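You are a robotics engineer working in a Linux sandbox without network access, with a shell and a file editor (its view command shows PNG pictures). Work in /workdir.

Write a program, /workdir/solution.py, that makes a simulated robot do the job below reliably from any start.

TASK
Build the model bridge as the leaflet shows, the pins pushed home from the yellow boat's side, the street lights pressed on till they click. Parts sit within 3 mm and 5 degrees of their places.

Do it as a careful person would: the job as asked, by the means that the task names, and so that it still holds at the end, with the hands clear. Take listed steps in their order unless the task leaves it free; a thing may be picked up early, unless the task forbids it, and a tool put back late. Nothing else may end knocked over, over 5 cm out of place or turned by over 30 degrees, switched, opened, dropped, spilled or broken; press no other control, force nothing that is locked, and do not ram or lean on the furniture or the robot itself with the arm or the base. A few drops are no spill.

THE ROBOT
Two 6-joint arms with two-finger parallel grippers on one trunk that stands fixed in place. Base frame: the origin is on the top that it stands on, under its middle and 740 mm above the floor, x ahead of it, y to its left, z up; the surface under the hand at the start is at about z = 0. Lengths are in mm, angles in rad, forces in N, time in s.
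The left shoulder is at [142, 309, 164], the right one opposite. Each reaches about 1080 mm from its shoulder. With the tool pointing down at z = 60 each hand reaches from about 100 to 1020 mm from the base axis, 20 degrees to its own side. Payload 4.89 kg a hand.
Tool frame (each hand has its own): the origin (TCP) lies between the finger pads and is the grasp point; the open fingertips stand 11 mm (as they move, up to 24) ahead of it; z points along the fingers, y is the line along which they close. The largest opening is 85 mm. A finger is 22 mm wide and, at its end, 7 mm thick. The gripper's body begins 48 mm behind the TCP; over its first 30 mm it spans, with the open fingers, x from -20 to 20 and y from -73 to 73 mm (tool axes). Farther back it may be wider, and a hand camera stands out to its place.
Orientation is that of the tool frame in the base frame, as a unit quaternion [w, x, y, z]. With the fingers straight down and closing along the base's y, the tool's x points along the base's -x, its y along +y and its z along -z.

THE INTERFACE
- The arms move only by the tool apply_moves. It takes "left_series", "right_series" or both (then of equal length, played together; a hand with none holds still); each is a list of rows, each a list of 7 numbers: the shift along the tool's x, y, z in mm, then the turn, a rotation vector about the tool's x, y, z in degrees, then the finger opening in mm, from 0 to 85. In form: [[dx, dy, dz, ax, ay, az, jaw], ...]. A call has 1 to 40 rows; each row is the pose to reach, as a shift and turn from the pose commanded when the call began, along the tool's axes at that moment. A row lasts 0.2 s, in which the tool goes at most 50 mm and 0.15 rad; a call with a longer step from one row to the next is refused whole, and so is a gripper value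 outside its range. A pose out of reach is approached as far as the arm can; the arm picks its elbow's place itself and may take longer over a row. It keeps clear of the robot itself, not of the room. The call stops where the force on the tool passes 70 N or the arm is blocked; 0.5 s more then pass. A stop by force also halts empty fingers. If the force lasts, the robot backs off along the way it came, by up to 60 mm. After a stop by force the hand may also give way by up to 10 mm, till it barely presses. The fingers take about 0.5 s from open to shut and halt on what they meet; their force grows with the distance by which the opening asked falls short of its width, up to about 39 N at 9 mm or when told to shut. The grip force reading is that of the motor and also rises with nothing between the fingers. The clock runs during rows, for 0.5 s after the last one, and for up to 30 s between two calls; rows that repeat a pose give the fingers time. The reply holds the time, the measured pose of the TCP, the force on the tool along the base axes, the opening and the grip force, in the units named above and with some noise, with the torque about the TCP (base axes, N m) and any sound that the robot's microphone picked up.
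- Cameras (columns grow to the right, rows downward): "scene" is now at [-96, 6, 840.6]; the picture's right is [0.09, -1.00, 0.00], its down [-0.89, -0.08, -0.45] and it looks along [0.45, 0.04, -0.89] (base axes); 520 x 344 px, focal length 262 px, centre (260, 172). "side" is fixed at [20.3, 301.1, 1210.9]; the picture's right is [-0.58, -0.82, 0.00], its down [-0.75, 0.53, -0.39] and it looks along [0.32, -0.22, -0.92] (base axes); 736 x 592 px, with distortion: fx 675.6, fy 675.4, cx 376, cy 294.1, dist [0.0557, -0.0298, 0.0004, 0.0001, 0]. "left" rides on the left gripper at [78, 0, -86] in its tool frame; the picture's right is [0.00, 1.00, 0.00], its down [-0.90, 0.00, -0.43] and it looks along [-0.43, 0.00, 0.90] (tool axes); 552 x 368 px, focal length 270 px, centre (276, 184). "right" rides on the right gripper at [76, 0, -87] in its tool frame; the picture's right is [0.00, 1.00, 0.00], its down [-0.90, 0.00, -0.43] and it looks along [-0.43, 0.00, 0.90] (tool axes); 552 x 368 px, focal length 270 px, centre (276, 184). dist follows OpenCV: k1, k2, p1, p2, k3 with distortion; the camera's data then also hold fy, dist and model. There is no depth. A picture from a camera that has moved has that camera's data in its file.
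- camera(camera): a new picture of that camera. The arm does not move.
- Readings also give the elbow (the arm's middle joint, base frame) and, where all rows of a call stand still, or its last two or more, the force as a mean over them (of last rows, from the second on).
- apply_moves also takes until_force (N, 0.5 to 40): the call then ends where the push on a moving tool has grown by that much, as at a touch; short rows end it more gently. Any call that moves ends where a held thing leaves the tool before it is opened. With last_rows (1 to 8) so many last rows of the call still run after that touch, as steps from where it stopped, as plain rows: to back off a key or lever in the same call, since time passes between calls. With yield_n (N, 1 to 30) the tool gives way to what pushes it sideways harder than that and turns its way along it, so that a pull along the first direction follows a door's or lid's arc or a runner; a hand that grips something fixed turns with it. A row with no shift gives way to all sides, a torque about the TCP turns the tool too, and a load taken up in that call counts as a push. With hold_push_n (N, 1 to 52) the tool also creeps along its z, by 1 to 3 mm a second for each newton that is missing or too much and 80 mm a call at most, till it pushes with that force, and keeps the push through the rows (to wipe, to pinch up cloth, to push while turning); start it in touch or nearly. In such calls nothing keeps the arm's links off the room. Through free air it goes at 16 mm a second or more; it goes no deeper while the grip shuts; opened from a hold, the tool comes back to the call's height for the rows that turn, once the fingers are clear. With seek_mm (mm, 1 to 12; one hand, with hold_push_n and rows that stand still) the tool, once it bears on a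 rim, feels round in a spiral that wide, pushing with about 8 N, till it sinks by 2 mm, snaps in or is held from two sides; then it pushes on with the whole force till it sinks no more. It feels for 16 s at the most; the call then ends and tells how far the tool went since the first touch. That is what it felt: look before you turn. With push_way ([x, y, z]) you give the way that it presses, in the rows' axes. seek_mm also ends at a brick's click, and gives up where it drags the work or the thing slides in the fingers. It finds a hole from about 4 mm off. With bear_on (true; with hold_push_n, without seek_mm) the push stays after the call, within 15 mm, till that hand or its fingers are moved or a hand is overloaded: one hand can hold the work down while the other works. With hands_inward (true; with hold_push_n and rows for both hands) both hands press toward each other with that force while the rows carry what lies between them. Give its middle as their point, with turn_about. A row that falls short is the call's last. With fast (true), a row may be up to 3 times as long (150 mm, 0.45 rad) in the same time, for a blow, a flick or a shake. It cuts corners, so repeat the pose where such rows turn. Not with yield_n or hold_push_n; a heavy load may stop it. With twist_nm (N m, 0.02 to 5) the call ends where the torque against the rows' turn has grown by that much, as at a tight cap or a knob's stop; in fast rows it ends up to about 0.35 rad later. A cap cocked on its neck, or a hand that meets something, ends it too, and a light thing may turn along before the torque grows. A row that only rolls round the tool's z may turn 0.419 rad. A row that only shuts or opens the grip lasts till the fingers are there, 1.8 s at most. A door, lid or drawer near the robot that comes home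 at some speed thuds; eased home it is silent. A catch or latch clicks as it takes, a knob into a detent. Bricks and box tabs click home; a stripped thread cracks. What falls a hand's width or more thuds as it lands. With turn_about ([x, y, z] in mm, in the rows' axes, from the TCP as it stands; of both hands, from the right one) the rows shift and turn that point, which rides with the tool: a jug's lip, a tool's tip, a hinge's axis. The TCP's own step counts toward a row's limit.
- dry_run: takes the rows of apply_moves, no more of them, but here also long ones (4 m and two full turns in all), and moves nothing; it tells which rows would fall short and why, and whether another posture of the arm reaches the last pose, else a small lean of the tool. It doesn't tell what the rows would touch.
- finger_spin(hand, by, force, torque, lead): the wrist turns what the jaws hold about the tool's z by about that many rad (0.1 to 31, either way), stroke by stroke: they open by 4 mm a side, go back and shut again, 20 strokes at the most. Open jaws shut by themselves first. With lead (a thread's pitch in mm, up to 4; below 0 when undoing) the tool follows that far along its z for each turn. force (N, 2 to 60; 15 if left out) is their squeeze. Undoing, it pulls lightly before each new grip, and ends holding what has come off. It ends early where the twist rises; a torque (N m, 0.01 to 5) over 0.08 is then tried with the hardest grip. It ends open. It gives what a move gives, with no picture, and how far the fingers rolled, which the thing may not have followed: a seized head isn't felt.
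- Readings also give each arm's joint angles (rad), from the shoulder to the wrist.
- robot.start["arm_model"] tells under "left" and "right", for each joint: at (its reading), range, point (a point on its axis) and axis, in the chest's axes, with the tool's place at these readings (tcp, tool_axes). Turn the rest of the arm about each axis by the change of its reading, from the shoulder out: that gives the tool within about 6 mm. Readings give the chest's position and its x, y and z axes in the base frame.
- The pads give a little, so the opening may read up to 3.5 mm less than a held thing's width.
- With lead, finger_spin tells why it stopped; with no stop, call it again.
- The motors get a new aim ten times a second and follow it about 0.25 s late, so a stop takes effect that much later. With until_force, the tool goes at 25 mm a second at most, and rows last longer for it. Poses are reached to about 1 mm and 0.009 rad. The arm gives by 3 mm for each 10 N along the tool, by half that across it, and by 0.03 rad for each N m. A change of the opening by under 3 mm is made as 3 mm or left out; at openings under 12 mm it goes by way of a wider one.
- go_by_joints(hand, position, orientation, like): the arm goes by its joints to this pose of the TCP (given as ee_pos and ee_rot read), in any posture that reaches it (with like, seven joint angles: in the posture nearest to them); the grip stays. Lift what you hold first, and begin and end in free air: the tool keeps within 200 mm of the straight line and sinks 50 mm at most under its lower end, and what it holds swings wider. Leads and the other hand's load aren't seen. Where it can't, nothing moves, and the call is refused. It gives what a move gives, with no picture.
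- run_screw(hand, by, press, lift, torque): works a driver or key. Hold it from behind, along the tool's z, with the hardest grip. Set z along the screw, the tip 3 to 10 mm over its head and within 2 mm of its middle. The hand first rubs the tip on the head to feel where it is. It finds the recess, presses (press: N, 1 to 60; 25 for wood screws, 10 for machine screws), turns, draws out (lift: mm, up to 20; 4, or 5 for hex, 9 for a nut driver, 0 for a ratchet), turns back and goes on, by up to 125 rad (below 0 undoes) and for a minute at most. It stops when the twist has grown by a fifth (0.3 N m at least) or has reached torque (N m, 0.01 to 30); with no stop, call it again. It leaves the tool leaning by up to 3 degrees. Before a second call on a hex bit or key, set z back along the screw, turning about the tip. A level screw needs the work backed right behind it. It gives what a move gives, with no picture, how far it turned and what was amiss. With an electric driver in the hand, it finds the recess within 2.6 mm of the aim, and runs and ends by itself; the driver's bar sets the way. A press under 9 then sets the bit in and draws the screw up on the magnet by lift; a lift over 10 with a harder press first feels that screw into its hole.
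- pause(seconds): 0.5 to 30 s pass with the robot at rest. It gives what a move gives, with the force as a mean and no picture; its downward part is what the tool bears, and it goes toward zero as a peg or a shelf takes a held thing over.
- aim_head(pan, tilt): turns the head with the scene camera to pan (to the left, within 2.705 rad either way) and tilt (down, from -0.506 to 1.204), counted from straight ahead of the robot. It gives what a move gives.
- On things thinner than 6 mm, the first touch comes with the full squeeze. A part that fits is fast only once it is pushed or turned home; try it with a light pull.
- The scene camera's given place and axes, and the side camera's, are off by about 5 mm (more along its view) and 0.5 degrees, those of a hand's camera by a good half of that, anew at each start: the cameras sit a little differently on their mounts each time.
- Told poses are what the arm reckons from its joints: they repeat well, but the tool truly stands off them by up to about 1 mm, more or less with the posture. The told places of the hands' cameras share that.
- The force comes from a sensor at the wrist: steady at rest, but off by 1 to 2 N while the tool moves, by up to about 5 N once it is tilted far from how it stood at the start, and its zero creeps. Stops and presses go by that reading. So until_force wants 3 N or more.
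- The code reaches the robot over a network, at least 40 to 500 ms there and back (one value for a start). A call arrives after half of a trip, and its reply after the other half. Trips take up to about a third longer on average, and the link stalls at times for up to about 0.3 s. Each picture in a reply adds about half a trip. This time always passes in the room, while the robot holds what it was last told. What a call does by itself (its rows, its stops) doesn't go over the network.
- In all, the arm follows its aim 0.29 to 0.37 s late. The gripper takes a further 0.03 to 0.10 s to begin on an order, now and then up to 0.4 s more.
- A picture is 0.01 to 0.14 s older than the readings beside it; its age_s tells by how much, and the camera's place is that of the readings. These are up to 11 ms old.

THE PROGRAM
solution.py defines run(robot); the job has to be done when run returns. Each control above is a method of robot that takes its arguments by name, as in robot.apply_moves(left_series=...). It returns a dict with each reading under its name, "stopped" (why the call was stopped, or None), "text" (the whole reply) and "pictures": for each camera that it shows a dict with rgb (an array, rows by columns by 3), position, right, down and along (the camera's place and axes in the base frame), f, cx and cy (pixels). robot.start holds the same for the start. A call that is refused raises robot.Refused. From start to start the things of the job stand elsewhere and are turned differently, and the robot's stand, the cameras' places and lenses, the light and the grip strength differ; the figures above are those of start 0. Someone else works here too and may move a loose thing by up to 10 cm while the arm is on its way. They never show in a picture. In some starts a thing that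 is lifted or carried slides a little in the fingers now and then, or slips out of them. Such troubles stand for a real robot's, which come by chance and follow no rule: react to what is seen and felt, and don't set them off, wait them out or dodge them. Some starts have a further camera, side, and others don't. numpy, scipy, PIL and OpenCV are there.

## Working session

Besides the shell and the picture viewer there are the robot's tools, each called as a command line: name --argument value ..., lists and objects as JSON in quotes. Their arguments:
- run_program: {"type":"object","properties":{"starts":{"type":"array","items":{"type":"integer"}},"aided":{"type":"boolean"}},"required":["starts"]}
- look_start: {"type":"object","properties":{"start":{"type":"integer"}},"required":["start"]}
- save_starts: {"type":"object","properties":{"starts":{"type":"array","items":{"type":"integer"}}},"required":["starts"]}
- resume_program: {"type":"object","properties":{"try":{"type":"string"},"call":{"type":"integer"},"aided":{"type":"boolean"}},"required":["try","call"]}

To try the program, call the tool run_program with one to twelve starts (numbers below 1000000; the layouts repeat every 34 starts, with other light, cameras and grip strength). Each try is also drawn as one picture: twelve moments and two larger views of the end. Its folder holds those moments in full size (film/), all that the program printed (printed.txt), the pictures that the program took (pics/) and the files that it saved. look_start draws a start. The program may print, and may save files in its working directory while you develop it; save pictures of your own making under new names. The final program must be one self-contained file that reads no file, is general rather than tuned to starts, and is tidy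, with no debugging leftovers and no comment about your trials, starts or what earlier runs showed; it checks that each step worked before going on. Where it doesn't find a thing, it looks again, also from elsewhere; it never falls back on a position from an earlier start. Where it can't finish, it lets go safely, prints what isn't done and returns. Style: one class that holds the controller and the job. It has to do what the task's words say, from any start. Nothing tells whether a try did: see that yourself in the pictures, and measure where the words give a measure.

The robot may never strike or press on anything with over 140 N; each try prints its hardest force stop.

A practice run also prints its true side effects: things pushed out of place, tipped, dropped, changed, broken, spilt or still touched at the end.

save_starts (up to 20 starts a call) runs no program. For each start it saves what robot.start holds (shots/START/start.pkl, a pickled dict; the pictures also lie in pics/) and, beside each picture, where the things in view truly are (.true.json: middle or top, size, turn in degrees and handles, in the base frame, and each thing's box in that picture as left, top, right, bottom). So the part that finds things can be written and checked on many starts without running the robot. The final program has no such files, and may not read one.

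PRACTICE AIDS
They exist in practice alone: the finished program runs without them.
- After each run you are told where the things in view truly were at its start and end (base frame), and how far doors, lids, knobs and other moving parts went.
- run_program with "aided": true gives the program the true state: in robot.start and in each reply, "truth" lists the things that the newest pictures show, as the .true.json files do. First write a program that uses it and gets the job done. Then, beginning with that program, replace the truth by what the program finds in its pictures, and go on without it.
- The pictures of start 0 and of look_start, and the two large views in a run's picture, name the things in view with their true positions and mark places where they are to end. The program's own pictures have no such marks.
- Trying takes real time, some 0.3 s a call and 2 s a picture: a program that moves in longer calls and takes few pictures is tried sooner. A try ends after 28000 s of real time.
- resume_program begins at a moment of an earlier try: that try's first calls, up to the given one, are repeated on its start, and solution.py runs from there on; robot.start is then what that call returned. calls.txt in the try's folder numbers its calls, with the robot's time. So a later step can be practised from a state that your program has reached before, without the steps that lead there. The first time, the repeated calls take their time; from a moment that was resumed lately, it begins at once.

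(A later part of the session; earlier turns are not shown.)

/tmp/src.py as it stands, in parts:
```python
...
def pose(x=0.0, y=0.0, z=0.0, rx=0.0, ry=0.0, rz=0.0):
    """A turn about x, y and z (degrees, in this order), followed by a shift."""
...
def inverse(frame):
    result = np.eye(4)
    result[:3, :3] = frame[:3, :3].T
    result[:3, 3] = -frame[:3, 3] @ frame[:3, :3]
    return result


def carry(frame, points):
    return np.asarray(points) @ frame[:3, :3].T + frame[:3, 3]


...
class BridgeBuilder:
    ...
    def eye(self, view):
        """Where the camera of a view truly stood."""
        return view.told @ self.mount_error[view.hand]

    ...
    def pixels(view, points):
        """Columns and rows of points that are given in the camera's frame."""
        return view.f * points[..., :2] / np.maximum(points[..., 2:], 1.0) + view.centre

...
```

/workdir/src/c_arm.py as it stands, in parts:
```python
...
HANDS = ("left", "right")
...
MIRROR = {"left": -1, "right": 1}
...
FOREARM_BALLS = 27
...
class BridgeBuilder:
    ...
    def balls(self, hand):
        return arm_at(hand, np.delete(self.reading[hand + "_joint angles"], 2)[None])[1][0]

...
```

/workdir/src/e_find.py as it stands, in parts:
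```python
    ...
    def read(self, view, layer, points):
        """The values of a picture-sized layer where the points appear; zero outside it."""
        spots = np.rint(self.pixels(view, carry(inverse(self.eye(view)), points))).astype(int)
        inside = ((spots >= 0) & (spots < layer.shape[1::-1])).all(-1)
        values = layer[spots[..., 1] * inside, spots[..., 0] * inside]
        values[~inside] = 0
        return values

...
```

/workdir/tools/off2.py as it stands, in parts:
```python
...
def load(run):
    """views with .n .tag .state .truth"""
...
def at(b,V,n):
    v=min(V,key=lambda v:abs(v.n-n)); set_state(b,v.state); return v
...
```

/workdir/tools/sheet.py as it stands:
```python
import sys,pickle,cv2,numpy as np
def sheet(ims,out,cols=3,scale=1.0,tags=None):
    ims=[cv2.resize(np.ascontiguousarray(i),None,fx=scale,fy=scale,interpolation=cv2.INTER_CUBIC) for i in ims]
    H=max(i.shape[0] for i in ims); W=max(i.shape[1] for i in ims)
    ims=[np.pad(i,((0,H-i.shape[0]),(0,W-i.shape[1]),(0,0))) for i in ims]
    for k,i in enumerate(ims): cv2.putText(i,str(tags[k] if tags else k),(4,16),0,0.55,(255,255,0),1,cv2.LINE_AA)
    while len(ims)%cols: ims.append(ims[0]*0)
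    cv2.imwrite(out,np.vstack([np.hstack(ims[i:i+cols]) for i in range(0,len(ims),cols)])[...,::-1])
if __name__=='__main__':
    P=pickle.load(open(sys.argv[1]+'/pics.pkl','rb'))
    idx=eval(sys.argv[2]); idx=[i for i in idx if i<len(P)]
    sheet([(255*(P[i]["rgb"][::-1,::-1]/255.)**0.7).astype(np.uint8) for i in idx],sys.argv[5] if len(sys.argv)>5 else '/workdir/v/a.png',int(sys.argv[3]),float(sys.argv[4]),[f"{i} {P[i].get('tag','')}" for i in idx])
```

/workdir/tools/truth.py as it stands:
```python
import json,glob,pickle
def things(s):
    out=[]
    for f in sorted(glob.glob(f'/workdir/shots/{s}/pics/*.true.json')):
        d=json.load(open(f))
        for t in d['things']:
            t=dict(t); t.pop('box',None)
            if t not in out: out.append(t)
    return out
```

run_program --starts '[1,2,3,8,14,17,27,31]' --aided true

```text
start 1: the program ran to its end; ended at 1104 s after 589 calls; force stops 0; side effects: none; picture: runs/012_start1/film.png
truly, at the start (base frame, mm): grey pier middle [234.0, 607.0, 24.0], turned -20.0 degrees; grey pier middle [202.0, 438.0, 24.0], turned 165.0 degrees; black road deck middle [478.0, 159.0, 9.0], turned -107.0 degrees; red truss middle [470.0, 426.0, 52.0], turned -90.0 degrees; red truss middle [422.0, 426.0, 52.0], turned -90.0 degrees; yellow-headed pin middle [572.0, -206.0, 7.0], turned -174.0 degrees; yellow-headed pin middle [339.0, -406.0, 7.0], turned 125.0 degrees; yellow-headed pin middle [502.0, -375.0, 7.0], turned 152.0 degrees; white cross brace middle [442.0, -157.0, 9.0], turned -93.0 degrees; white cross brace middle [191.0, -187.0, 9.0], turned 91.0 degrees; white cross brace middle [421.0, -209.0, 9.0], turned 99.0 degrees; black ramp middle [437.0, -80.0, 22.0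], turned 92.0 degrees; black ramp middle [528.0, -76.0, 22.0], turned -101.0 degrees; green street light middle [344.0, 428.0, 44.0], turned 72.0 degrees; green street light middle [417.0, -319.0, 44.0], turned 114.0 degrees; green street light middle [357.0, -322.0, 44.0], turned 112.0 degrees
truly, at the end (base frame, mm): grey pier middle [328.0, 215.0, 40.0], turned -90.0 degrees; grey pier middle [85.0, -8.0, 24.0], turned 14.0 degrees; black road deck middle [177.0, 16.0, 31.0], turned 14.0 degrees; red truss middle [170.0, 46.0, 62.0], turned 15.0 degrees; red truss middle [185.0, -12.0, 62.0], turned 14.0 degrees; yellow-headed pin middle [130.0, 14.0, 34.0], turned -165.0 degrees; yellow-headed pin middle [339.0, -406.0, 7.0], turned 125.0 degrees; yellow-headed pin middle [130.0, 107.0, 7.0], turned -178.0 degrees; white cross brace middle [442.0, -157.0, 9.0], turned -93.0 degrees; white cross brace middle [191.0, -187.0, 9.0], turned 91.0 degrees; white cross brace middle [421.0, -209.0, 9.0], turned 99.0 degrees; black ramp middle [437.0, -80.0, 22.0], turned 92.0 degrees; black ramp middle [528.0, -76.0, 22.0], turned -101.0 degrees; green street light middle [344.0, 428.0, 44.0], turned 72.0 degrees; green street light middle [417.0, -319.0, 44.0], turned 114.0 degrees; green street light middle [357.0, -322.0, 44.0], turned 112.0 degrees

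start 2: the program ran to its end; ended at 1144 s after 652 calls; force stops 0; side effects: none; picture: runs/012_start2/film.png
truly, at the start (base frame, mm): grey pier middle [83.0, 114.0, 24.0], turned -94.0 degrees; grey pier middle [590.0, 284.0, 24.0], turned -7.0 degrees; black road deck middle [444.0, -13.0, 9.0], turned -95.0 degrees; red truss middle [479.0, 319.0, 52.0], turned -101.0 degrees; red truss middle [431.0, 328.0, 52.0], turned -101.0 degrees; yellow-headed pin middle [520.0, -479.0, 7.0], turned -134.0 degrees; yellow-headed pin middle [185.0, -448.0, 7.0], turned 47.0 degrees; yellow-headed pin middle [108.0, -215.0, 7.0], turned -46.0 degrees; white cross brace middle [597.0, -377.0, 9.0], turned 89.0 degrees; white cross brace middle [439.0, -349.0, 9.0], turned -127.0 degrees; white cross brace middle [251.0, -551.0, 9.0], turned -72.0 degrees; black ramp middle [461.0, -219.0, 22.0], turned 61.0 degrees; black ramp middle [581.0, -298.0, 22.0], turned 170.0 degrees; green street light middle [288.0, 245.0, 44.0], turned 89.0 degrees; green street light middle [240.0, 292.0, 44.0], turned 87.0 degrees; green street light middle [415.0, -430.0, 44.0], turned 96.0 degrees
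truly, at the end (base frame, mm): grey pier middle [319.0, 61.0, 40.0], turned -91.0 degrees; grey pier middle [319.0, -129.0, 40.0], turned -91.0 degrees; black road deck middle [320.0, -34.0, 51.0], turned -90.0 degrees; red truss middle [290.0, -33.0, 80.0], turned 90.0 degrees; red truss middle [349.0, -35.0, 80.0], turned 90.0 degrees; yellow-headed pin middle [313.0, -80.0, 51.0], turned -91.0 degrees; yellow-headed pin middle [312.0, 12.0, 51.0], turned -91.0 degrees; yellow-headed pin middle [310.0, -34.0, 51.0], turned -91.0 degrees; white cross brace middle [320.0, -34.0, 123.0], turned 89.0 degrees; white cross brace middle [320.0, -102.0, 123.0], turned -91.0 degrees; white cross brace middle [319.0, 34.0, 123.0], turned -91.0 degrees; black ramp middle [490.0, -165.0, 22.0], turned 135.0 degrees; black ramp middle [581.0, -298.0, 22.0], turned 170.0 degrees; green street light middle [288.0, 245.0, 44.0], turned 89.0 degrees; green street light middle [240.0, 292.0, 44.0], turned 87.0 degrees; green street light middle [415.0, -430.0, 44.0], turned 96.0 degrees

start 3: the program ran to its end; ended at 1444 s after 804 calls; force stops 0; side effects: none; picture: runs/012_start3/film.png
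truly, at the start (base frame, mm): grey pier middle [620.0, 444.0, 24.0], turned 174.0 degrees; grey pier middle [228.0, 459.0, 24.0], turned 51.0 degrees; black road deck middle [469.0, 167.0, 9.0], turned -89.0 degrees; red truss middle [475.0, 436.0, 52.0], turned -86.0 degrees; red truss middle [427.0, 432.0, 52.0], turned -86.0 degrees; yellow-headed pin middle [155.0, -190.0, 7.0], turned 118.0 degrees; yellow-headed pin middle [488.0, -401.0, 7.0], turned 152.0 degrees; yellow-headed pin middle [390.0, -393.0, 7.0], turned -173.0 degrees; white cross brace middle [130.0, -118.0, 9.0], turned 65.0 degrees; white cross brace middle [382.0, -229.0, 9.0], turned -14.0 degrees; white cross brace middle [608.0, -138.0, 9.0], turned -90.0 degrees; black ramp middle [475.0, -15.0, 22.0], turned -19.0 degrees; black ramp middle [536.0, -242.0, 22.0], turned 78.0 degrees; green street light middle [352.0, 472.0, 44.0], turned 115.0 degrees; green street light middle [298.0, 544.0, 44.0], turned 67.0 degrees; green street light middle [461.0, -244.0, 44.0], turned 85.0 degrees
truly, at the end (base frame, mm): grey pier middle [317.0, 208.0, 40.0], turned 91.0 degrees; grey pier middle [319.0, 18.0, 40.0], turned -88.0 degrees; black road deck middle [318.0, 112.0, 51.0], turned -90.0 degrees; red truss middle [288.0, 112.0, 80.0], turned 91.0 degrees; red truss middle [347.0, 113.0, 80.0], turned 90.0 degrees; yellow-headed pin middle [308.0, 158.0, 51.0], turned -89.0 degrees; yellow-headed pin middle [306.0, 66.0, 51.0], turned -89.0 degrees; yellow-headed pin middle [308.0, 112.0, 51.0], turned -89.0 degrees; white cross brace middle [318.0, 45.0, 123.0], turned 92.0 degrees; white cross brace middle [318.0, 113.0, 123.0], turned -88.0 degrees; white cross brace middle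 [317.0, 180.0, 123.0], turned -88.0 degrees; black ramp middle [319.0, -49.0, 38.0], turned -90.0 degrees; black ramp middle [317.0, 274.0, 38.0], turned 91.0 degrees; green street light middle [374.0, 285.0, 61.0], turned -176.0 degrees; green street light middle [298.0, 544.0, 44.0], turned 67.0 degrees; green street light middle [461.0, -244.0, 44.0], turned 85.0 degrees

start 8: the program ran to its end; ended at 891 s after 282 calls; force stops 0; side effects: none; picture: runs/012_start8/film.png
truly, at the start (base frame, mm): grey pier middle [229.0, 447.0, 24.0], turned -174.0 degrees; grey pier middle [147.0, 67.0, 24.0], turned 141.0 degrees; black road deck middle [511.0, 224.0, 9.0], turned -74.0 degrees; red truss middle [490.0, 485.0, 52.0], turned -93.0 degrees; red truss middle [442.0, 488.0, 52.0], turned -93.0 degrees; yellow-headed pin middle [527.0, -158.0, 7.0], turned -48.0 degrees; yellow-headed pin middle [206.0, -326.0, 7.0], turned 84.0 degrees; yellow-headed pin middle [512.0, -408.0, 7.0], turned -66.0 degrees; white cross brace middle [549.0, -245.0, 9.0], turned 99.0 degrees; white cross brace middle [182.0, -235.0, 9.0], turned 131.0 degrees; white cross brace middle [143.0, -76.0, 9.0], turned 48.0 degrees; black ramp middle [493.0, 40.0, 22.0], turned 48.0 degrees; black ramp middle [649.0, -158.0, 22.0], turned 173.0 degrees; green street light middle [177.0, 540.0, 44.0], turned 110.0 degrees; green street light middle [371.0, 487.0, 44.0], turned 119.0 degrees; green street light middle [372.0, -343.0, 44.0], turned 96.0 degrees
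truly, at the end (base frame, mm): grey pier middle [314.0, 210.0, 40.0], turned -89.0 degrees; grey pier middle [145.0, 95.0, 16.0], turned -102.0 degrees; black road deck middle [511.0, 224.0, 9.0], turned -74.0 degrees; red truss middle [490.0, 485.0, 52.0], turned -93.0 degrees; red truss middle [442.0, 488.0, 52.0], turned -93.0 degrees; yellow-headed pin middle [527.0, -158.0, 7.0], turned -48.0 degrees; yellow-headed pin middle [206.0, -326.0, 7.0], turned 84.0 degrees; yellow-headed pin middle [512.0, -408.0, 7.0], turned -66.0 degrees; white cross brace middle [549.0, -245.0, 9.0], turned 99.0 degrees; white cross brace middle [182.0, -235.0, 9.0], turned 131.0 degrees; white cross brace middle [143.0, -76.0, 9.0], turned 48.0 degrees; black ramp middle [493.0, 40.0, 22.0], turned 48.0 degrees; black ramp middle [649.0, -158.0, 22.0], turned 173.0 degrees; green street light middle [142.0, 579.0, 10.0], turned 41.0 degrees; green street light middle [371.0, 487.0, 44.0], turned 119.0 degrees; green street light middle [372.0, -343.0, 44.0], turned 96.0 degrees

start 14: the program ran to its end; ended at 556 s after 196 calls; force stops 0; side effects: none; picture: runs/012_start14/film.png
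truly, at the start (base frame, mm): grey pier middle [488.0, 141.0, 24.0], turned -2.0 degrees; grey pier middle [183.0, 536.0, 24.0], turned -91.0 degrees; black road deck middle [167.0, -54.0, 9.0], turned 104.0 degrees; red truss middle [478.0, 402.0, 52.0], turned -78.0 degrees; red truss middle [431.0, 392.0, 52.0], turned -78.0 degrees; yellow-headed pin middle [129.0, -237.0, 7.0], turned 99.0 degrees; yellow-headed pin middle [314.0, -343.0, 13.0], turned -84.0 degrees; yellow-headed pin middle [390.0, -537.0, 7.0], turned 75.0 degrees; white cross brace middle [467.0, -227.0, 9.0], turned -48.0 degrees; white cross brace middle [229.0, -375.0, 9.0], turned 20.0 degrees; white cross brace middle [589.0, -296.0, 9.0], turned -75.0 degrees; black ramp middle [467.0, -102.0, 22.0], turned -72.0 degrees; black ramp middle [564.0, -390.0, 22.0], turned 47.0 degrees; green street light middle [208.0, 460.0, 44.0], turned 78.0 degrees; green street light middle [266.0, 381.0, 44.0], turned 67.0 degrees; green street light middle [394.0, -367.0, 44.0], turned 93.0 degrees
truly, at the end (base frame, mm): grey pier middle [315.0, 110.0, 40.0], turned 90.0 degrees; grey pier middle [184.0, 537.0, 24.0], turned -90.0 degrees; black road deck middle [167.0, -54.0, 9.0], turned 104.0 degrees; red truss middle [478.0, 402.0, 52.0], turned -78.0 degrees; red truss middle [431.0, 392.0, 52.0], turned -78.0 degrees; yellow-headed pin middle [129.0, -237.0, 7.0], turned 99.0 degrees; yellow-headed pin middle [314.0, -343.0, 13.0], turned -84.0 degrees; yellow-headed pin middle [390.0, -537.0, 7.0], turned 75.0 degrees; white cross brace middle [467.0, -227.0, 9.0], turned -48.0 degrees; white cross brace middle [229.0, -375.0, 9.0], turned 20.0 degrees; white cross brace middle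 [589.0, -296.0, 9.0], turned -75.0 degrees; black ramp middle [467.0, -102.0, 22.0], turned -72.0 degrees; black ramp middle [564.0, -390.0, 22.0], turned 47.0 degrees; green street light middle [206.0, 508.0, 25.0], turned 41.0 degrees; green street light middle [266.0, 381.0, 44.0], turned 67.0 degrees; green street light middle [394.0, -367.0, 44.0], turned 93.0 degrees

start 17: the program ran to its end; ended at 1753 s after 836 calls; force stops 0; side effects: none; picture: runs/012_start17/film.png
truly, at the start (base frame, mm): grey pier middle [286.0, 275.0, 24.0], turned -157.0 degrees; grey pier middle [355.0, 392.0, 24.0], turned 4.0 degrees; black road deck middle [438.0, 47.0, 9.0], turned 86.0 degrees; red truss middle [471.0, 302.0, 52.0], turned -101.0 degrees; red truss middle [424.0, 311.0, 52.0], turned -101.0 degrees; yellow-headed pin middle [154.0, -317.0, 7.0], turned 172.0 degrees; yellow-headed pin middle [273.0, -360.0, 13.0], turned -87.0 degrees; yellow-headed pin middle [219.0, -523.0, 7.0], turned 4.0 degrees; white cross brace middle [384.0, -348.0, 9.0], turned -92.0 degrees; white cross brace middle [511.0, -334.0, 9.0], turned -91.0 degrees; white cross brace middle [468.0, -546.0, 9.0], turned -154.0 degrees; black ramp middle [408.0, -155.0, 22.0], turned 78.0 degrees; black ramp middle [489.0, -186.0, 22.0], turned -90.0 degrees; green street light middle [160.0, 336.0, 44.0], turned 87.0 degrees; green street light middle [215.0, 408.0, 44.0], turned 114.0 degrees; green street light middle [372.0, -439.0, 44.0], turned 78.0 degrees
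truly, at the end (base frame, mm): grey pier middle [277.0, -131.0, 40.0], turned -88.0 degrees; grey pier middle [271.0, 59.0, 40.0], turned -88.0 degrees; black road deck middle [274.0, -37.0, 51.0], turned 92.0 degrees; red truss middle [244.0, -37.0, 80.0], turned 92.0 degrees; red truss middle [303.0, -35.0, 80.0], turned 92.0 degrees; yellow-headed pin middle [265.0, -83.0, 51.0], turned -88.0 degrees; yellow-headed pin middle [266.0, -37.0, 51.0], turned -88.0 degrees; yellow-headed pin middle [265.0, 9.0, 51.0], turned -88.0 degrees; white cross brace middle [276.0, -104.0, 123.0], turned -88.0 degrees; white cross brace middle [274.0, -36.0, 123.0], turned -88.0 degrees; white cross brace middle [271.0, 32.0, 123.0], turned -88.0 degrees; black ramp middle [279.0, -198.0, 38.0], turned -88.0 degrees; black ramp middle [268.0, 125.0, 38.0], turned 92.0 degrees; green street light middle [104.0, 399.0, 10.0], turned -13.0 degrees; green street light middle [215.0, 461.0, 10.0], turned -177.0 degrees; green street light middle [369.0, -270.0, 10.0], turned -47.0 degrees

start 27: the program ran to its end; ended at 1063 s after 356 calls; force stops 0; side effects: none; picture: runs/012_start27/film.png
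truly, at the start (base frame, mm): grey pier middle [314.0, 321.0, 24.0], turned -69.0 degrees; grey pier middle [272.0, 518.0, 24.0], turned 161.0 degrees; black road deck middle [406.0, 72.0, 9.0], turned -88.0 degrees; red truss middle [487.0, 347.0, 52.0], turned -98.0 degrees; red truss middle [440.0, 354.0, 52.0], turned -98.0 degrees; yellow-headed pin middle [389.0, -226.0, 7.0], turned 160.0 degrees; yellow-headed pin middle [180.0, -316.0, 7.0], turned 169.0 degrees; yellow-headed pin middle [504.0, -504.0, 7.0], turned -80.0 degrees; white cross brace middle [267.0, -499.0, 9.0], turned -128.0 degrees; white cross brace middle [355.0, -349.0, 9.0], turned -29.0 degrees; white cross brace middle [494.0, -349.0, 9.0], turned 149.0 degrees; black ramp middle [479.0, -98.0, 22.0], turned -90.0 degrees; black ramp middle [487.0, -237.0, 22.0], turned 180.0 degrees; green street light middle [360.0, 442.0, 44.0], turned 84.0 degrees; green street light middle [196.0, 392.0, 44.0], turned 116.0 degrees; green street light middle [346.0, -449.0, 44.0], turned 80.0 degrees
truly, at the end (base frame, mm): grey pier middle [266.0, 110.0, 40.0], turned -90.0 degrees; grey pier middle [266.0, -80.0, 40.0], turned 90.0 degrees; black road deck middle [265.0, 14.0, 51.0], turned -90.0 degrees; red truss middle [437.0, 337.0, 28.0], turned -99.0 degrees; red truss middle [294.0, 15.0, 80.0], turned 90.0 degrees; yellow-headed pin middle [389.0, -226.0, 7.0], turned 160.0 degrees; yellow-headed pin middle [180.0, -316.0, 7.0], turned 169.0 degrees; yellow-headed pin middle [504.0, -504.0, 7.0], turned -80.0 degrees; white cross brace middle [267.0, -499.0, 9.0], turned -128.0 degrees; white cross brace middle [355.0, -349.0, 9.0], turned -29.0 degrees; white cross brace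 middle [494.0, -349.0, 9.0], turned 149.0 degrees; black ramp middle [479.0, -98.0, 22.0], turned -90.0 degrees; black ramp middle [487.0, -237.0, 22.0], turned 180.0 degrees; green street light middle [360.0, 442.0, 44.0], turned 84.0 degrees; green street light middle [193.0, 444.0, 10.0], turned -175.0 degrees; green street light middle [346.0, -449.0, 44.0], turned 80.0 degrees

start 31: the program ran to its end; ended at 1251 s after 575 calls; force stops 0; side effects: none; picture: runs/012_start31/film.png
truly, at the start (base frame, mm): grey pier middle [235.0, 310.0, 24.0], turned -4.0 degrees; grey pier middle [677.0, 205.0, 24.0], turned -66.0 degrees; black road deck middle [529.0, -16.0, 9.0], turned 86.0 degrees; red truss middle [477.0, 243.0, 52.0], turned -93.0 degrees; red truss middle [429.0, 246.0, 52.0], turned -93.0 degrees; yellow-headed pin middle [180.0, -175.0, 7.0], turned -157.0 degrees; yellow-headed pin middle [500.0, -488.0, 7.0], turned -102.0 degrees; yellow-headed pin middle [193.0, -503.0, 7.0], turned 119.0 degrees; white cross brace middle [633.0, -354.0, 9.0], turned -93.0 degrees; white cross brace middle [425.0, -401.0, 9.0], turned -125.0 degrees; white cross brace middle [440.0, -614.0, 9.0], turned -163.0 degrees; black ramp middle [458.0, -214.0, 22.0], turned -82.0 degrees; black ramp middle [537.0, -240.0, 22.0], turned -92.0 degrees; green street light middle [287.0, 363.0, 44.0], turned 78.0 degrees; green street light middle [301.0, 267.0, 44.0], turned 122.0 degrees; green street light middle [346.0, -555.0, 44.0], turned 109.0 degrees
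truly, at the end (base frame, mm): grey pier middle [316.0, -180.0, 40.0], turned -90.0 degrees; grey pier middle [316.0, 10.0, 40.0], turned -90.0 degrees; black road deck middle [316.0, -86.0, 51.0], turned 90.0 degrees; red truss middle [346.0, -86.0, 80.0], turned -90.0 degrees; red truss middle [287.0, -86.0, 80.0], turned -90.0 degrees; yellow-headed pin middle [309.0, -132.0, 51.0], turned -90.0 degrees; yellow-headed pin middle [309.0, -86.0, 51.0], turned -90.0 degrees; yellow-headed pin middle [309.0, -40.0, 51.0], turned -90.0 degrees; white cross brace middle [317.0, -85.0, 123.0], turned -90.0 degrees; white cross brace middle [425.0, -401.0, 9.0], turned -125.0 degrees; white cross brace middle [317.0, -153.0, 123.0], turned -90.0 degrees; black ramp middle [458.0, -214.0, 22.0], turned -82.0 degrees; black ramp middle [537.0, -240.0, 22.0], turned -92.0 degrees; green street light middle [287.0, 363.0, 44.0], turned 78.0 degrees; green street light middle [301.0, 267.0, 44.0], turned 122.0 degrees; green street light middle [346.0, -555.0, 44.0], turned 109.0 degrees
```

```bash
cd /workdir; for d in runs/012_*; do echo "== $d $(grep -c 'sits True' $d/printed.txt)"; grep -E "Setback|Error|FIND|   !|ready|END|sits False" $d/printed.txt | cut -c1-190 | head -24; done
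```

```text
== runs/012_start1 6
   ! 4 ['the left upper arm leant on something, up to 22 N']
[85 t273 c55] ready; missing ['street light'] plate [316.5 114.9   0. ][ 0.  0. -0.] table [ -48.  784. -492.  716.]
Setback: the pin did not go into its place.
[465 t804 c69]   sits False pin [-2.9  1.2 -0.1][-0.  -0.  -0.1] 0.65 true-est [-3.8  1.5  0. ] yaw -0.2 tilt 0
[473 t819 c69]   sits False pin [-2.8  1.1 -0. ][ 0.   0.  -0.1] 0.77 true-est [-4.2  1.6  0. ] yaw -0.2 tilt 0
Setback: the pin has slid too far in the fingers.
[506 t882 c71]   FIND AGAIN [('pin', array([155.9, 112.8,   8.9]))]
[536 t961 c85]   FIND AGAIN [('plate', array([327.8, 119.6,   0. ]))]
Setback: the base plate was not where it had been.
[573 t1055 c94]   FIND AGAIN [('plate', array([327.6, 119.5,   0. ]))]
Setback: the base plate was not where it had been.
[589 t1104 c103] END
== runs/012_start14 1
   ! 4 ['the left upper arm leant on something, up to 17 N']
[85 t301 c37] ready; missing ['street light'] plate [316.3  15.2   0. ][0. 0. 0.] table [ -40.  784. -588.  612.]
[122 t382 c38]   FIND AGAIN [('pier', array([183.5, 535.9,   0. ]))]
Setback: the fingers met something on their way to the pier.
[143 t428 c39]   FIND AGAIN [('pier', array([183.4, 536.9,   0. ]))]
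Setback: the fingers met something on their way to the pier.
[164 t474 c41]   FIND AGAIN [('pier', array([183.2, 536.7,   0. ]))]
Setback: the fingers met something on their way to the pier.
[185 t520 c42]   FIND AGAIN [('pier', array([183.8, 537. ,   0. ]))]
Setback: the fingers met something on their way to the pier.
[196 t556 c43] END
== runs/012_start17 13
   ! 3 ['the left upper arm leant on something, up to 13 N']
   ! 4 ['the left upper arm leant on something, up to 13 N']
[85 t279 c34] ready; missing ['street light', 'street light'] plate [266.1 -34.9   0. ][0. 0. 0.] table [ -72.  744. -628.  564.]
[94 t306 c34]   FIND AGAIN [('pier', array([284.9, 271.5,   0. ])), ('pier', array([284.9, 271.5,   0. ]))]
Setback: the pin did not go into its place.
[440 t852 c48]   sits False pin [0. 0. 0.][0. 0. 0.] 0.05 true-est [1.9 0.9 0. ] yaw 0.2 tilt 0
[498 t973 c55]   sits False pin [0. 0. 0.][0. 0. 0.] 0.0 true-est [0.1 0.1 0. ] yaw 0.2 tilt 0
[680 t1265 c63]   FIND AGAIN [('street light', array([ 334. , -199. ,   46.1]))]
Setback: the street light has slid too far in the fingers.
[749 t1452 c72]   FIND AGAIN [('street light', array([ 331.5, -198.4,   44.4]))]
Setback: the street light has slid too far in the fingers.
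Setback: no street light was found that can be fitted.
[836 t1753 c135] END
== runs/012_start2 11
[47 t133 c30] ready; missing [] plate [316.2 -36.1   0. ][0. 0. 0.] table [ -40.  792. -636.  564.]
[124 t298 c35]   FIND AGAIN [('deck', array([435.1, -12.8,   0. ])), ('deck', array([435.1, -12.8,   0. ]))]
Setback: the pin did not go into its place.
[387 t694 c44]   FIND AGAIN [('pin', array([ 150.2, -129.2,    8.9]))]
   ! 450 ["right hand out of reach, approached as far as the arm can: row 14 (row 14: the arm would meet the robot's body; short by 29.0 mm and 0.07 rad)"]
Setback: the right arm did not get where it was sent.
[461 t836 c60]   FIND AGAIN [('pin', array([ 154.5, -127. ,    8.9]))]
Setback: the ramp has slid too far in the fingers.
Setback: the ramp has slid too far in the fingers.
[652 t1144 c72] END
== runs/012_start27 4
   ! 4 ['the left upper arm leant on something, up to 19 N']
[85 t303 c44] ready; missing ['street light'] plate [266.   14.9   0. ][0. 0. 0.] table [ -80.  736. -588.  612.]
   ! 198 ['stopped in row 7 (left hand): the held thing left the tool; the commanded pose is now the measured one']
[200 t526 c48]   FIND AGAIN [('truss', array([483.2, 318.9, 147.6]))]
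Setback: the truss slipped out of the fingers.
Setback: no truss was found that can be fitted.
Setback: no truss was found that can be fitted.
Setback: no truss was found that can be fitted.
[356 t1063 c76] END
== runs/012_start3 13
[46 t133 c46] ready; missing [] plate [316.2 114.8   0. ][ 0.   0.  -0.1] table [ -48.  792. -492.  716.]
Setback: the ramp did not go into its place.
Setback: the ramp has slid too far in the fingers.
Setback: the ramp has slid too far in the fingers.
[755 t1307 c77]   FIND AGAIN [('street light', array([376.9, 292.3,  48.7]))]
Setback: the street light has slid too far in the fingers.
[804 t1444 c79] END
== runs/012_start31 10
[85 t277 c53] ready; missing [] plate [316.4 -85.6   0. ][0.  0.  0.1] table [ -40.  792. -684.  516.]
   ! 311 ['stopped in row 4 (right hand): the held thing left the tool; the commanded pose is now the measured one']
[313 t664 c62]   FIND AGAIN [('pin', array([ 473.2, -482. ,   49.2]))]
Setback: the pin slipped out of the fingers.
Setback: no brace was found that can be fitted.
Setback: no brace was found that can be fitted.
Setback: no brace was found that can be fitted.
[575 t1250 c91] END
== runs/012_start8 1
   ! 3 ['the left upper arm leant on something, up to 15 N']
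[84 t305 c37] ready; missing ['street light'] plate [316.5 115.5   0. ][0. 0. 0.] table [ -40.   784.  -492.6  708. ]
   ! 101 ['stopped in row 7 (right hand): the held thing left the tool; the commanded pose is now the measured one']
[103 t343 c37]   FIND AGAIN [('pier', array([226.6,  53.1,  64.6]))]
Setback: the pier slipped out of the fingers.
[117 t374 c38]   FIND AGAIN [('pier', array([224.6, 448.4,   0. ])), ('pier', array([224.6, 448.4,   0. ]))]
Setback: no pier was found that can be fitted.
Setback: no pier was found that can be fitted.
Setback: no pier was found that can be fitted.
[282 t890 c57] END
```

```bash
cd /workdir; python - <<'EOF'
exec(open('tools/off2.py').read())
for s in (1,8,14,17,27,2,3,31):
    L=pickle.load(open(f'runs/012_start{s}/log.pkl','rb')); st=pickle.load(open(f'shots/{s}/start.pkl','rb'))
    lam=[(int(np.hypot(t['centre'][0]-60,t['centre'][1]-420)),int(np.degrees(np.arctan2(t['centre'][1]-420,t['centre'][0]-60)))) for t in true_things(s) if 'light' in t['name'] and t['centre'][1]>0]
    print(s,lam,[np.degrees(r['left_joint angles'][:2]).round().tolist() for r in [st]+[x[3] for x in L['log'][2:4]]])
b,V=load('runs/012_start3'); ims=[]
for v in V:
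    at(b,V,v.n)
    for h in HANDS:
        c=(b.idle[h] if h!=v.hand else v.balls[-FOREARM_BALLS:])[9,:3]; p=carry(inverse(b.eye(v)),c-40*Z); u=b.pixels(v,p)
        if p[2]>80 and 40<u[0]<512 and 30<u[1]<250: ims.append((v.told[2,3],v.n,v))
ims.sort(key=lambda x:x[0]); print([(int(z),n) for z,n,v in ims])
sheet([(255*(v.image[::-1,::-1]/255)**.7).astype(np.uint8) for z,n,v in ims[:4]]+[cv2.imread(f)[...,::-1] for f in sorted(glob.glob('runs/012_start14/film/*'))[1:3]],'v/a.png',3,.9)
EOF
```

```text
1 [(284, 1)] [[-3.0, 1.0], [-91.0, -7.0], [-158.0, -12.0]]
8 [(167, 45), (318, 12)] [[-60.0, 4.0], [-149.0, -11.0], [-158.0, -12.0]]
14 [(153, 15), (209, -10)] [[32.0, 12.0], [-44.0, 2.0], [-148.0, -11.0]]
17 [(130, -40), (155, -4)] [[27.0, 20.0], [-43.0, 7.0], [-143.0, -10.0]]
27 [(300, 4), (138, -11)] [[21.0, 13.0], [-55.0, 2.0], [-158.0, -12.0]]
2 [(287, -37), (220, -35)] [[33.0, 13.0], [-43.0, 2.0], [-148.0, -11.0]]
3 [(296, 10), (268, 27)] [[-58.0, -15.0], [-158.0, -13.0], [-158.0, -13.0]]
31 [(234, -14), (285, -32)] [[23.0, 21.0], [-47.0, 8.0], [-148.0, -11.0]]
[]
```

View /workdir/v/a.png

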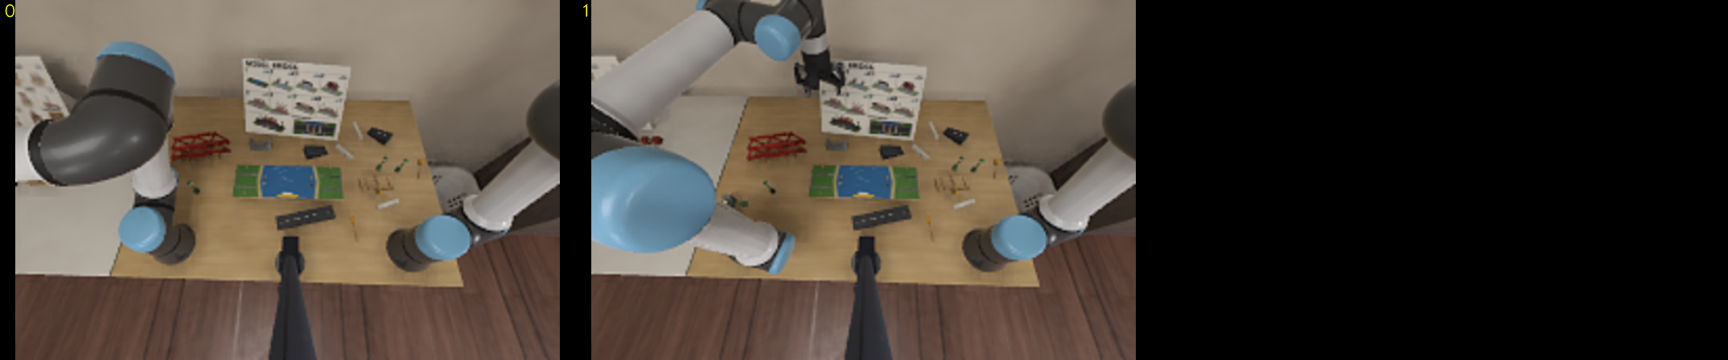

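```bash
cd /workdir; python - <<'EOF'
exec(open('tools/off2.py').read())
for s in range(40):
    st=pickle.load(open(f'shots/{s}/start.pkl','rb')); o=[]
    for h in HANDS:
        k=-MIRROR[h]
        lam=[(int(np.hypot(t['centre'][0]-60,k*t['centre'][1]-420)),int(np.degrees(np.arctan2(k*t['centre'][1]-420,t['centre'][0]-60)))) for t in true_things(s) if 'light' in t['name']]
        o.append(f"{h[0]}{-np.degrees(st[h+'_joint angles'][0])-90:.0f}{[l for l in lam if l[0]<225] or ''}")
    print(s,*o,end=' | ')
b,V=load('runs/012_start1'); at(b,V,90); print([p.pose is not None and p.pose[:2,3] for p in b.parts[-4:]])
sheet([cv2.resize(cv2.imread(f)[...,::-1][130:300,0:260],None,fx=2.4,fy=2.4,interpolation=cv2.INTER_CUBIC) for f in ['shots/1/pics/000_scene.png','shots/14/pics/000_scene.png','shots/27/pics/000_scene.png','shots/8/pics/000_scene.png']],'v/a.png',2,1)
EOF
```

```text
0 l-54 r-74 | 1 l-87 r-101 | 2 l-123[(220, -35)] r-67 | 3 l-32 r-99 | 4 l-73[(188, -4)] r-114 | 5 l-122[(176, -18)] r-22 | 6 l-102[(128, 38)] r-94 | 7 l-94[(192, 2)] r-102 | 8 l-30[(167, 45)] r-103 | 9 l-110 r-75 | 10 l-111[(153, 17), (202, 0)] r-73 | 11 l-24 r-105 | 12 l-89[(222, 10)] r-97 | 13 l-117 r-53 | 14 l-122[(153, 15), (209, -10)] r-59 | 15 l-109[(219, -5)] r-87 | 16 l-114[(142, -17), (199, -2)] r-86 | 17 l-117[(130, -40), (155, -4)] r-79 | 18 l-97[(178, 25)] r-86 | 19 l-105[(193, 43)] r-90 | 20 l-120 r5 | 21 l-28 r-90 | 22 l-114[(206, -16)] r12 | 23 l-24[(204, 34)] r-94 | 24 l-28 r-90 | 25 l-105[(110, 14)] r-90 | 26 l-106[(197, 28)] r-93 | 27 l-111[(138, -11)] r-80 | 28 l-25 r-90 | 29 l-98[(185, 5)] r-90 | 30 l-106[(209, -7), (200, 21)] r-101 | 31 l-113 r-65 | 32 l-98[(208, -11), (207, -25)] r-78 | 33 l-109[(142, -36), (172, -3)] r-82 | 34 l-113 r-76 | 35 l-80[(145, 50)] r-106 | 36 l-122[(220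, -35)] r-58 | 37 l-104 r-98 | 38 l-66[(188, -4)] r-112 | 39 l-125[(176, -18)] r-19 | [array([ 417.11, -318.79]), array([ 357.11, -321.57]), array([344.61, 427.78]), False]
```

View /workdir/v/a.png

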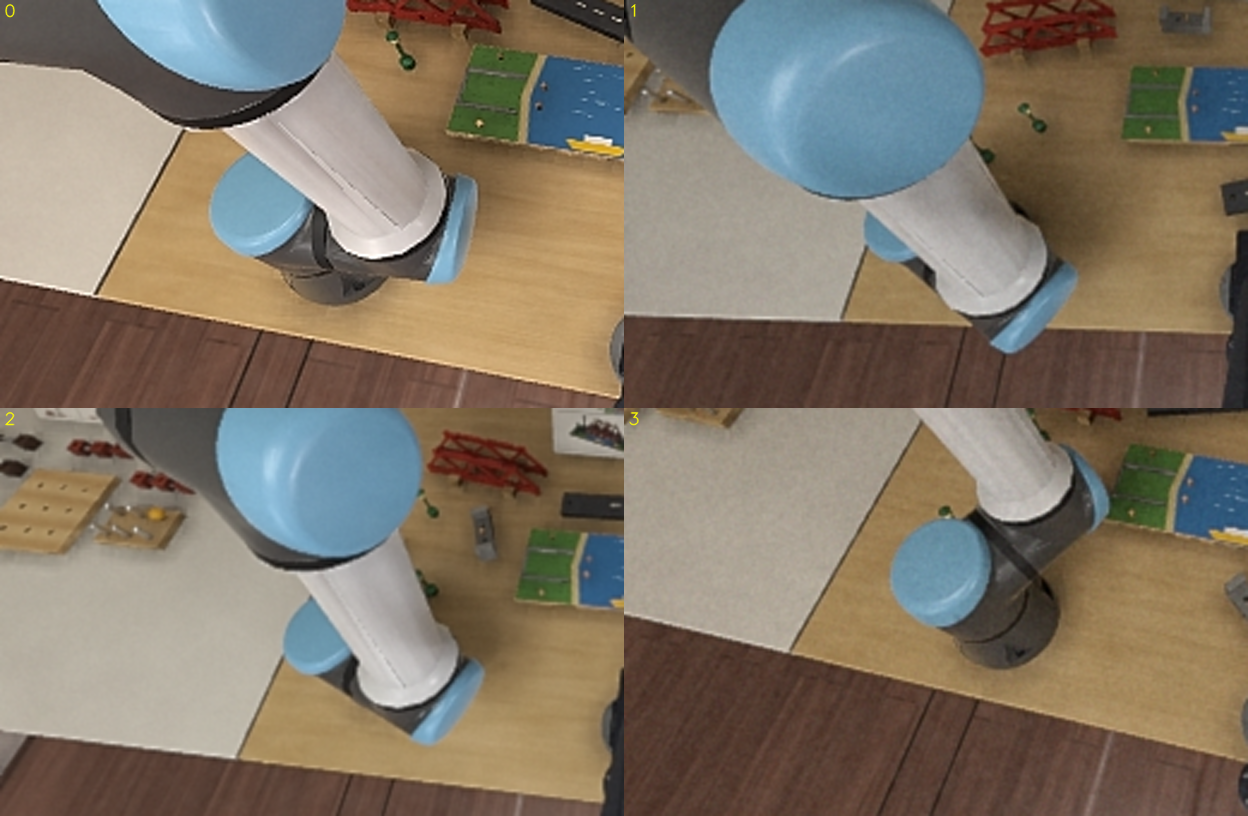

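```bash
cd /workdir
show(){ awk -v a=$2 -v b=$3 '{n=substr($1,2)+0; if(n>=a&&n<=b) print}' runs/$1/printed.txt | sed -E 's/ t[0-9]+ c[0-9]+//; s/  +/ /g; s/\[ /[/g; s/ \]/]/g; s/-0\. /0 /g; s/true-est/e/' | cut -c1-150; }; declare -f show > tools/show.sh
show 012_start3 230 420 | grep -vE "bridge|picked" | head -60
```

```text
[232] feel short 65.6 F [0.5 -0.7 -0.3]
[234] grip [0 0. -0.][0. 0. 0.] e [-4.1 0.9 2.1] yaw 0.1 tilt 3 fits 0.73
[238] feel short 66.2 F [-0.3 -0.8 -0.3]
[240] grip [0 0 -0.][0 0. -0.] e [-4.1 0.9 2.2] yaw 0.1 tilt 3 fits 0.71
[244] feel short 66.2 F [0.8 -0.7 -0.4]
[246] grip [0. 0. -0.][0. 0. 0.] e [-3.9 0.5 2.5] yaw 0.0 tilt 3 fits 0.71
[250] feel short 65.8 F [0. -0.9 -0.7]
[252] grip [0 0. -0.][0. 0.1 0.] e [-3.7 1. 2.6] yaw 0.6 tilt 3 fits 0.71
[256] feel short 65.5 F [0. -0.4 -0.3]
[258] grip [0.1 0 0.][0 -0.1 -0.] e [-4. 1. 2.6] yaw 0.6 tilt 3 fits 0.72
[262] feel short 67.5 F [0.2 -0.4 -0.2]
[264] grip [0 0 0.][0 -0.1 -0.] e [-3.7 1.1 2.7] yaw 0.2 tilt 3 fits 0.73
[269] feel short -1.8 F [0.2 -0.8 -0.8]
[270] grip [-0.3 0 -0.1][0 0. 0.] e [-3.7 1.3 2.6] yaw 0.7 tilt 3 fits 0.68
[273] sits True pin [-2. -0.2 -0.][0. 0. -0.] 0.72 e [-2.1 1.1 0.] yaw -0.2 tilt 0
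[274] JOB pin right from [386.4 -366.2 8.9][0. 4.1 -83.3] to place[-33.6 0. 51.][0. 0. 0.] grasp [-19.1 0. 18.8][180. 11. 180.] room [7. 4.]
[291] grip [5. -0.2 -2.2][-0.1 -1.5 -0.2] e [-3.6 0.2 2.2] yaw -0.1 tilt 6 fits 0.71
[295] feel short 65.2 F [0.3 -1. -1.]
[297] grip [-0.1 0 -0.1][0 0.1 -0.] e [-3.8 0.7 2.5] yaw -0.1 tilt 6 fits 0.71
[301] feel short 66.2 F [0.2 -0.9 -0.5]
[303] grip [0 0 0.][0 -0.1 0.] e [-3.7 1.2 1.9] yaw 1.0 tilt 6 fits 0.66
[307] feel short 65.4 F [0.3 -0.6 -0.1]
[309] grip [0 0 -0.][0 0.1 0.] e [-4. 1.3 2.4] yaw 0.5 tilt 6 fits 0.67
[313] feel short 65.9 F [0.4 -0.4 -0.2]
[315] grip [0. 0 -0.][0 0.1 0.] e [-3.9 0.6 1.9] yaw 0.5 tilt 6 fits 0.67
[319] feel short 66.5 F [-0.2 -0.8 -0.3]
[321] grip [0. 0. -0.][0 0. 0.] e [-3.4 0.9 2.5] yaw 0.7 tilt 6 fits 0.6
[325] feel short 67.5 F [0. -0.6 -0.7]
[327] grip [0 0. 0.][0 0 0.] e [-4.3 0.8 2.5] yaw 0.7 tilt 6 fits 0.61
[331] feel short 14.6 F [0.9 -0.7 -1.7]
[333] grip [0.1 0 0.][0 0. -0.] e [-3.6 0.9 2.3] yaw 0.7 tilt 6 fits 0.63
[337] feel short 6.6 F [1.3 -0.4 -1.3]
[339] grip [-0.4 0. -0.1][0. 0. 0.] e [-3.3 1.5 1.3] yaw 1.0 tilt 7 fits 0.6
[343] feel short 7.6 F [0.8 -0.8 -1.5]
[345] grip [0.1 0. 0.][0. 0 0.] e [-3.9 0.6 2.8] yaw -0.2 tilt 6 fits 0.63
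[349] feel short -0.8 F [-0.4 -0.8 -2.6]
[350] grip [-0.1 0. -0.][0. 0. 0.] e [-3.6 1.2 0.4] yaw 0.8 tilt 7 fits 0.61
[353] sits True pin [-2.7 0.4 -0.1][0. 0 -0.] 0.72 e [-2.9 0.9 0.] yaw -0.2 tilt 0
[354] JOB pin left from [177.5 -178.3 8.9][0. 4.1 -149.4] to place[-33.6 46. 51.][0. 0. 0.] grasp [-19.1 0. 18.8][180. 11. 180.] room [6. 4.]
[373] grip [3.1 0.1 -1.7][0. -1.5 0.1] e [-4.1 0.1 1.6] yaw 0.7 tilt 2 fits 0.66
[378] feel short -1.5 F [-0.2 0.2 -2.1]
[379] grip [-0.3 0. -0.1][0. 0. 0.] e [-4.1 0.3 1.1] yaw 0.6 tilt 2 fits 0.66
[382] sits True pin [-1.3 0.4 -0.][0 0. 0.] 0.75 e [-2.8 0.5 0.] yaw -0.3 tilt 0
[383] JOB brace right from [130. -118.2 0.][0. 0. -25.4] to place[0. -68. 115.][0. 0. 0.] grasp [0 0. 27.4][180. 0. 180.] room [9. 15.]
[402] grip [-0.1 -0.1 -0.][0. 0. 0.1] e [0.3 0.1 0.2] yaw 0.1 tilt 0 fits 0.72
[406] feel short -1.0 F [0.1 0. 0.7]
[407] grip [0. -0.1 -0.][0. 0. 0.] e [0.6 0.9 0.4] yaw -0.4 tilt 1 fits 0.72
[410] sits True brace [-0.3 -0.5 0.][0. 0 -0.1] 0.92 e [0.6 -0.4 -1.] yaw -0.2 tilt 0
[411] JOB brace right from [381.4 -229.4 0.][0. 0. -104.1] to place[0. 0. 115.][0. 0. 180.] grasp [0 0. 27.4][180. 0. 0.] room [8. 15.]
```

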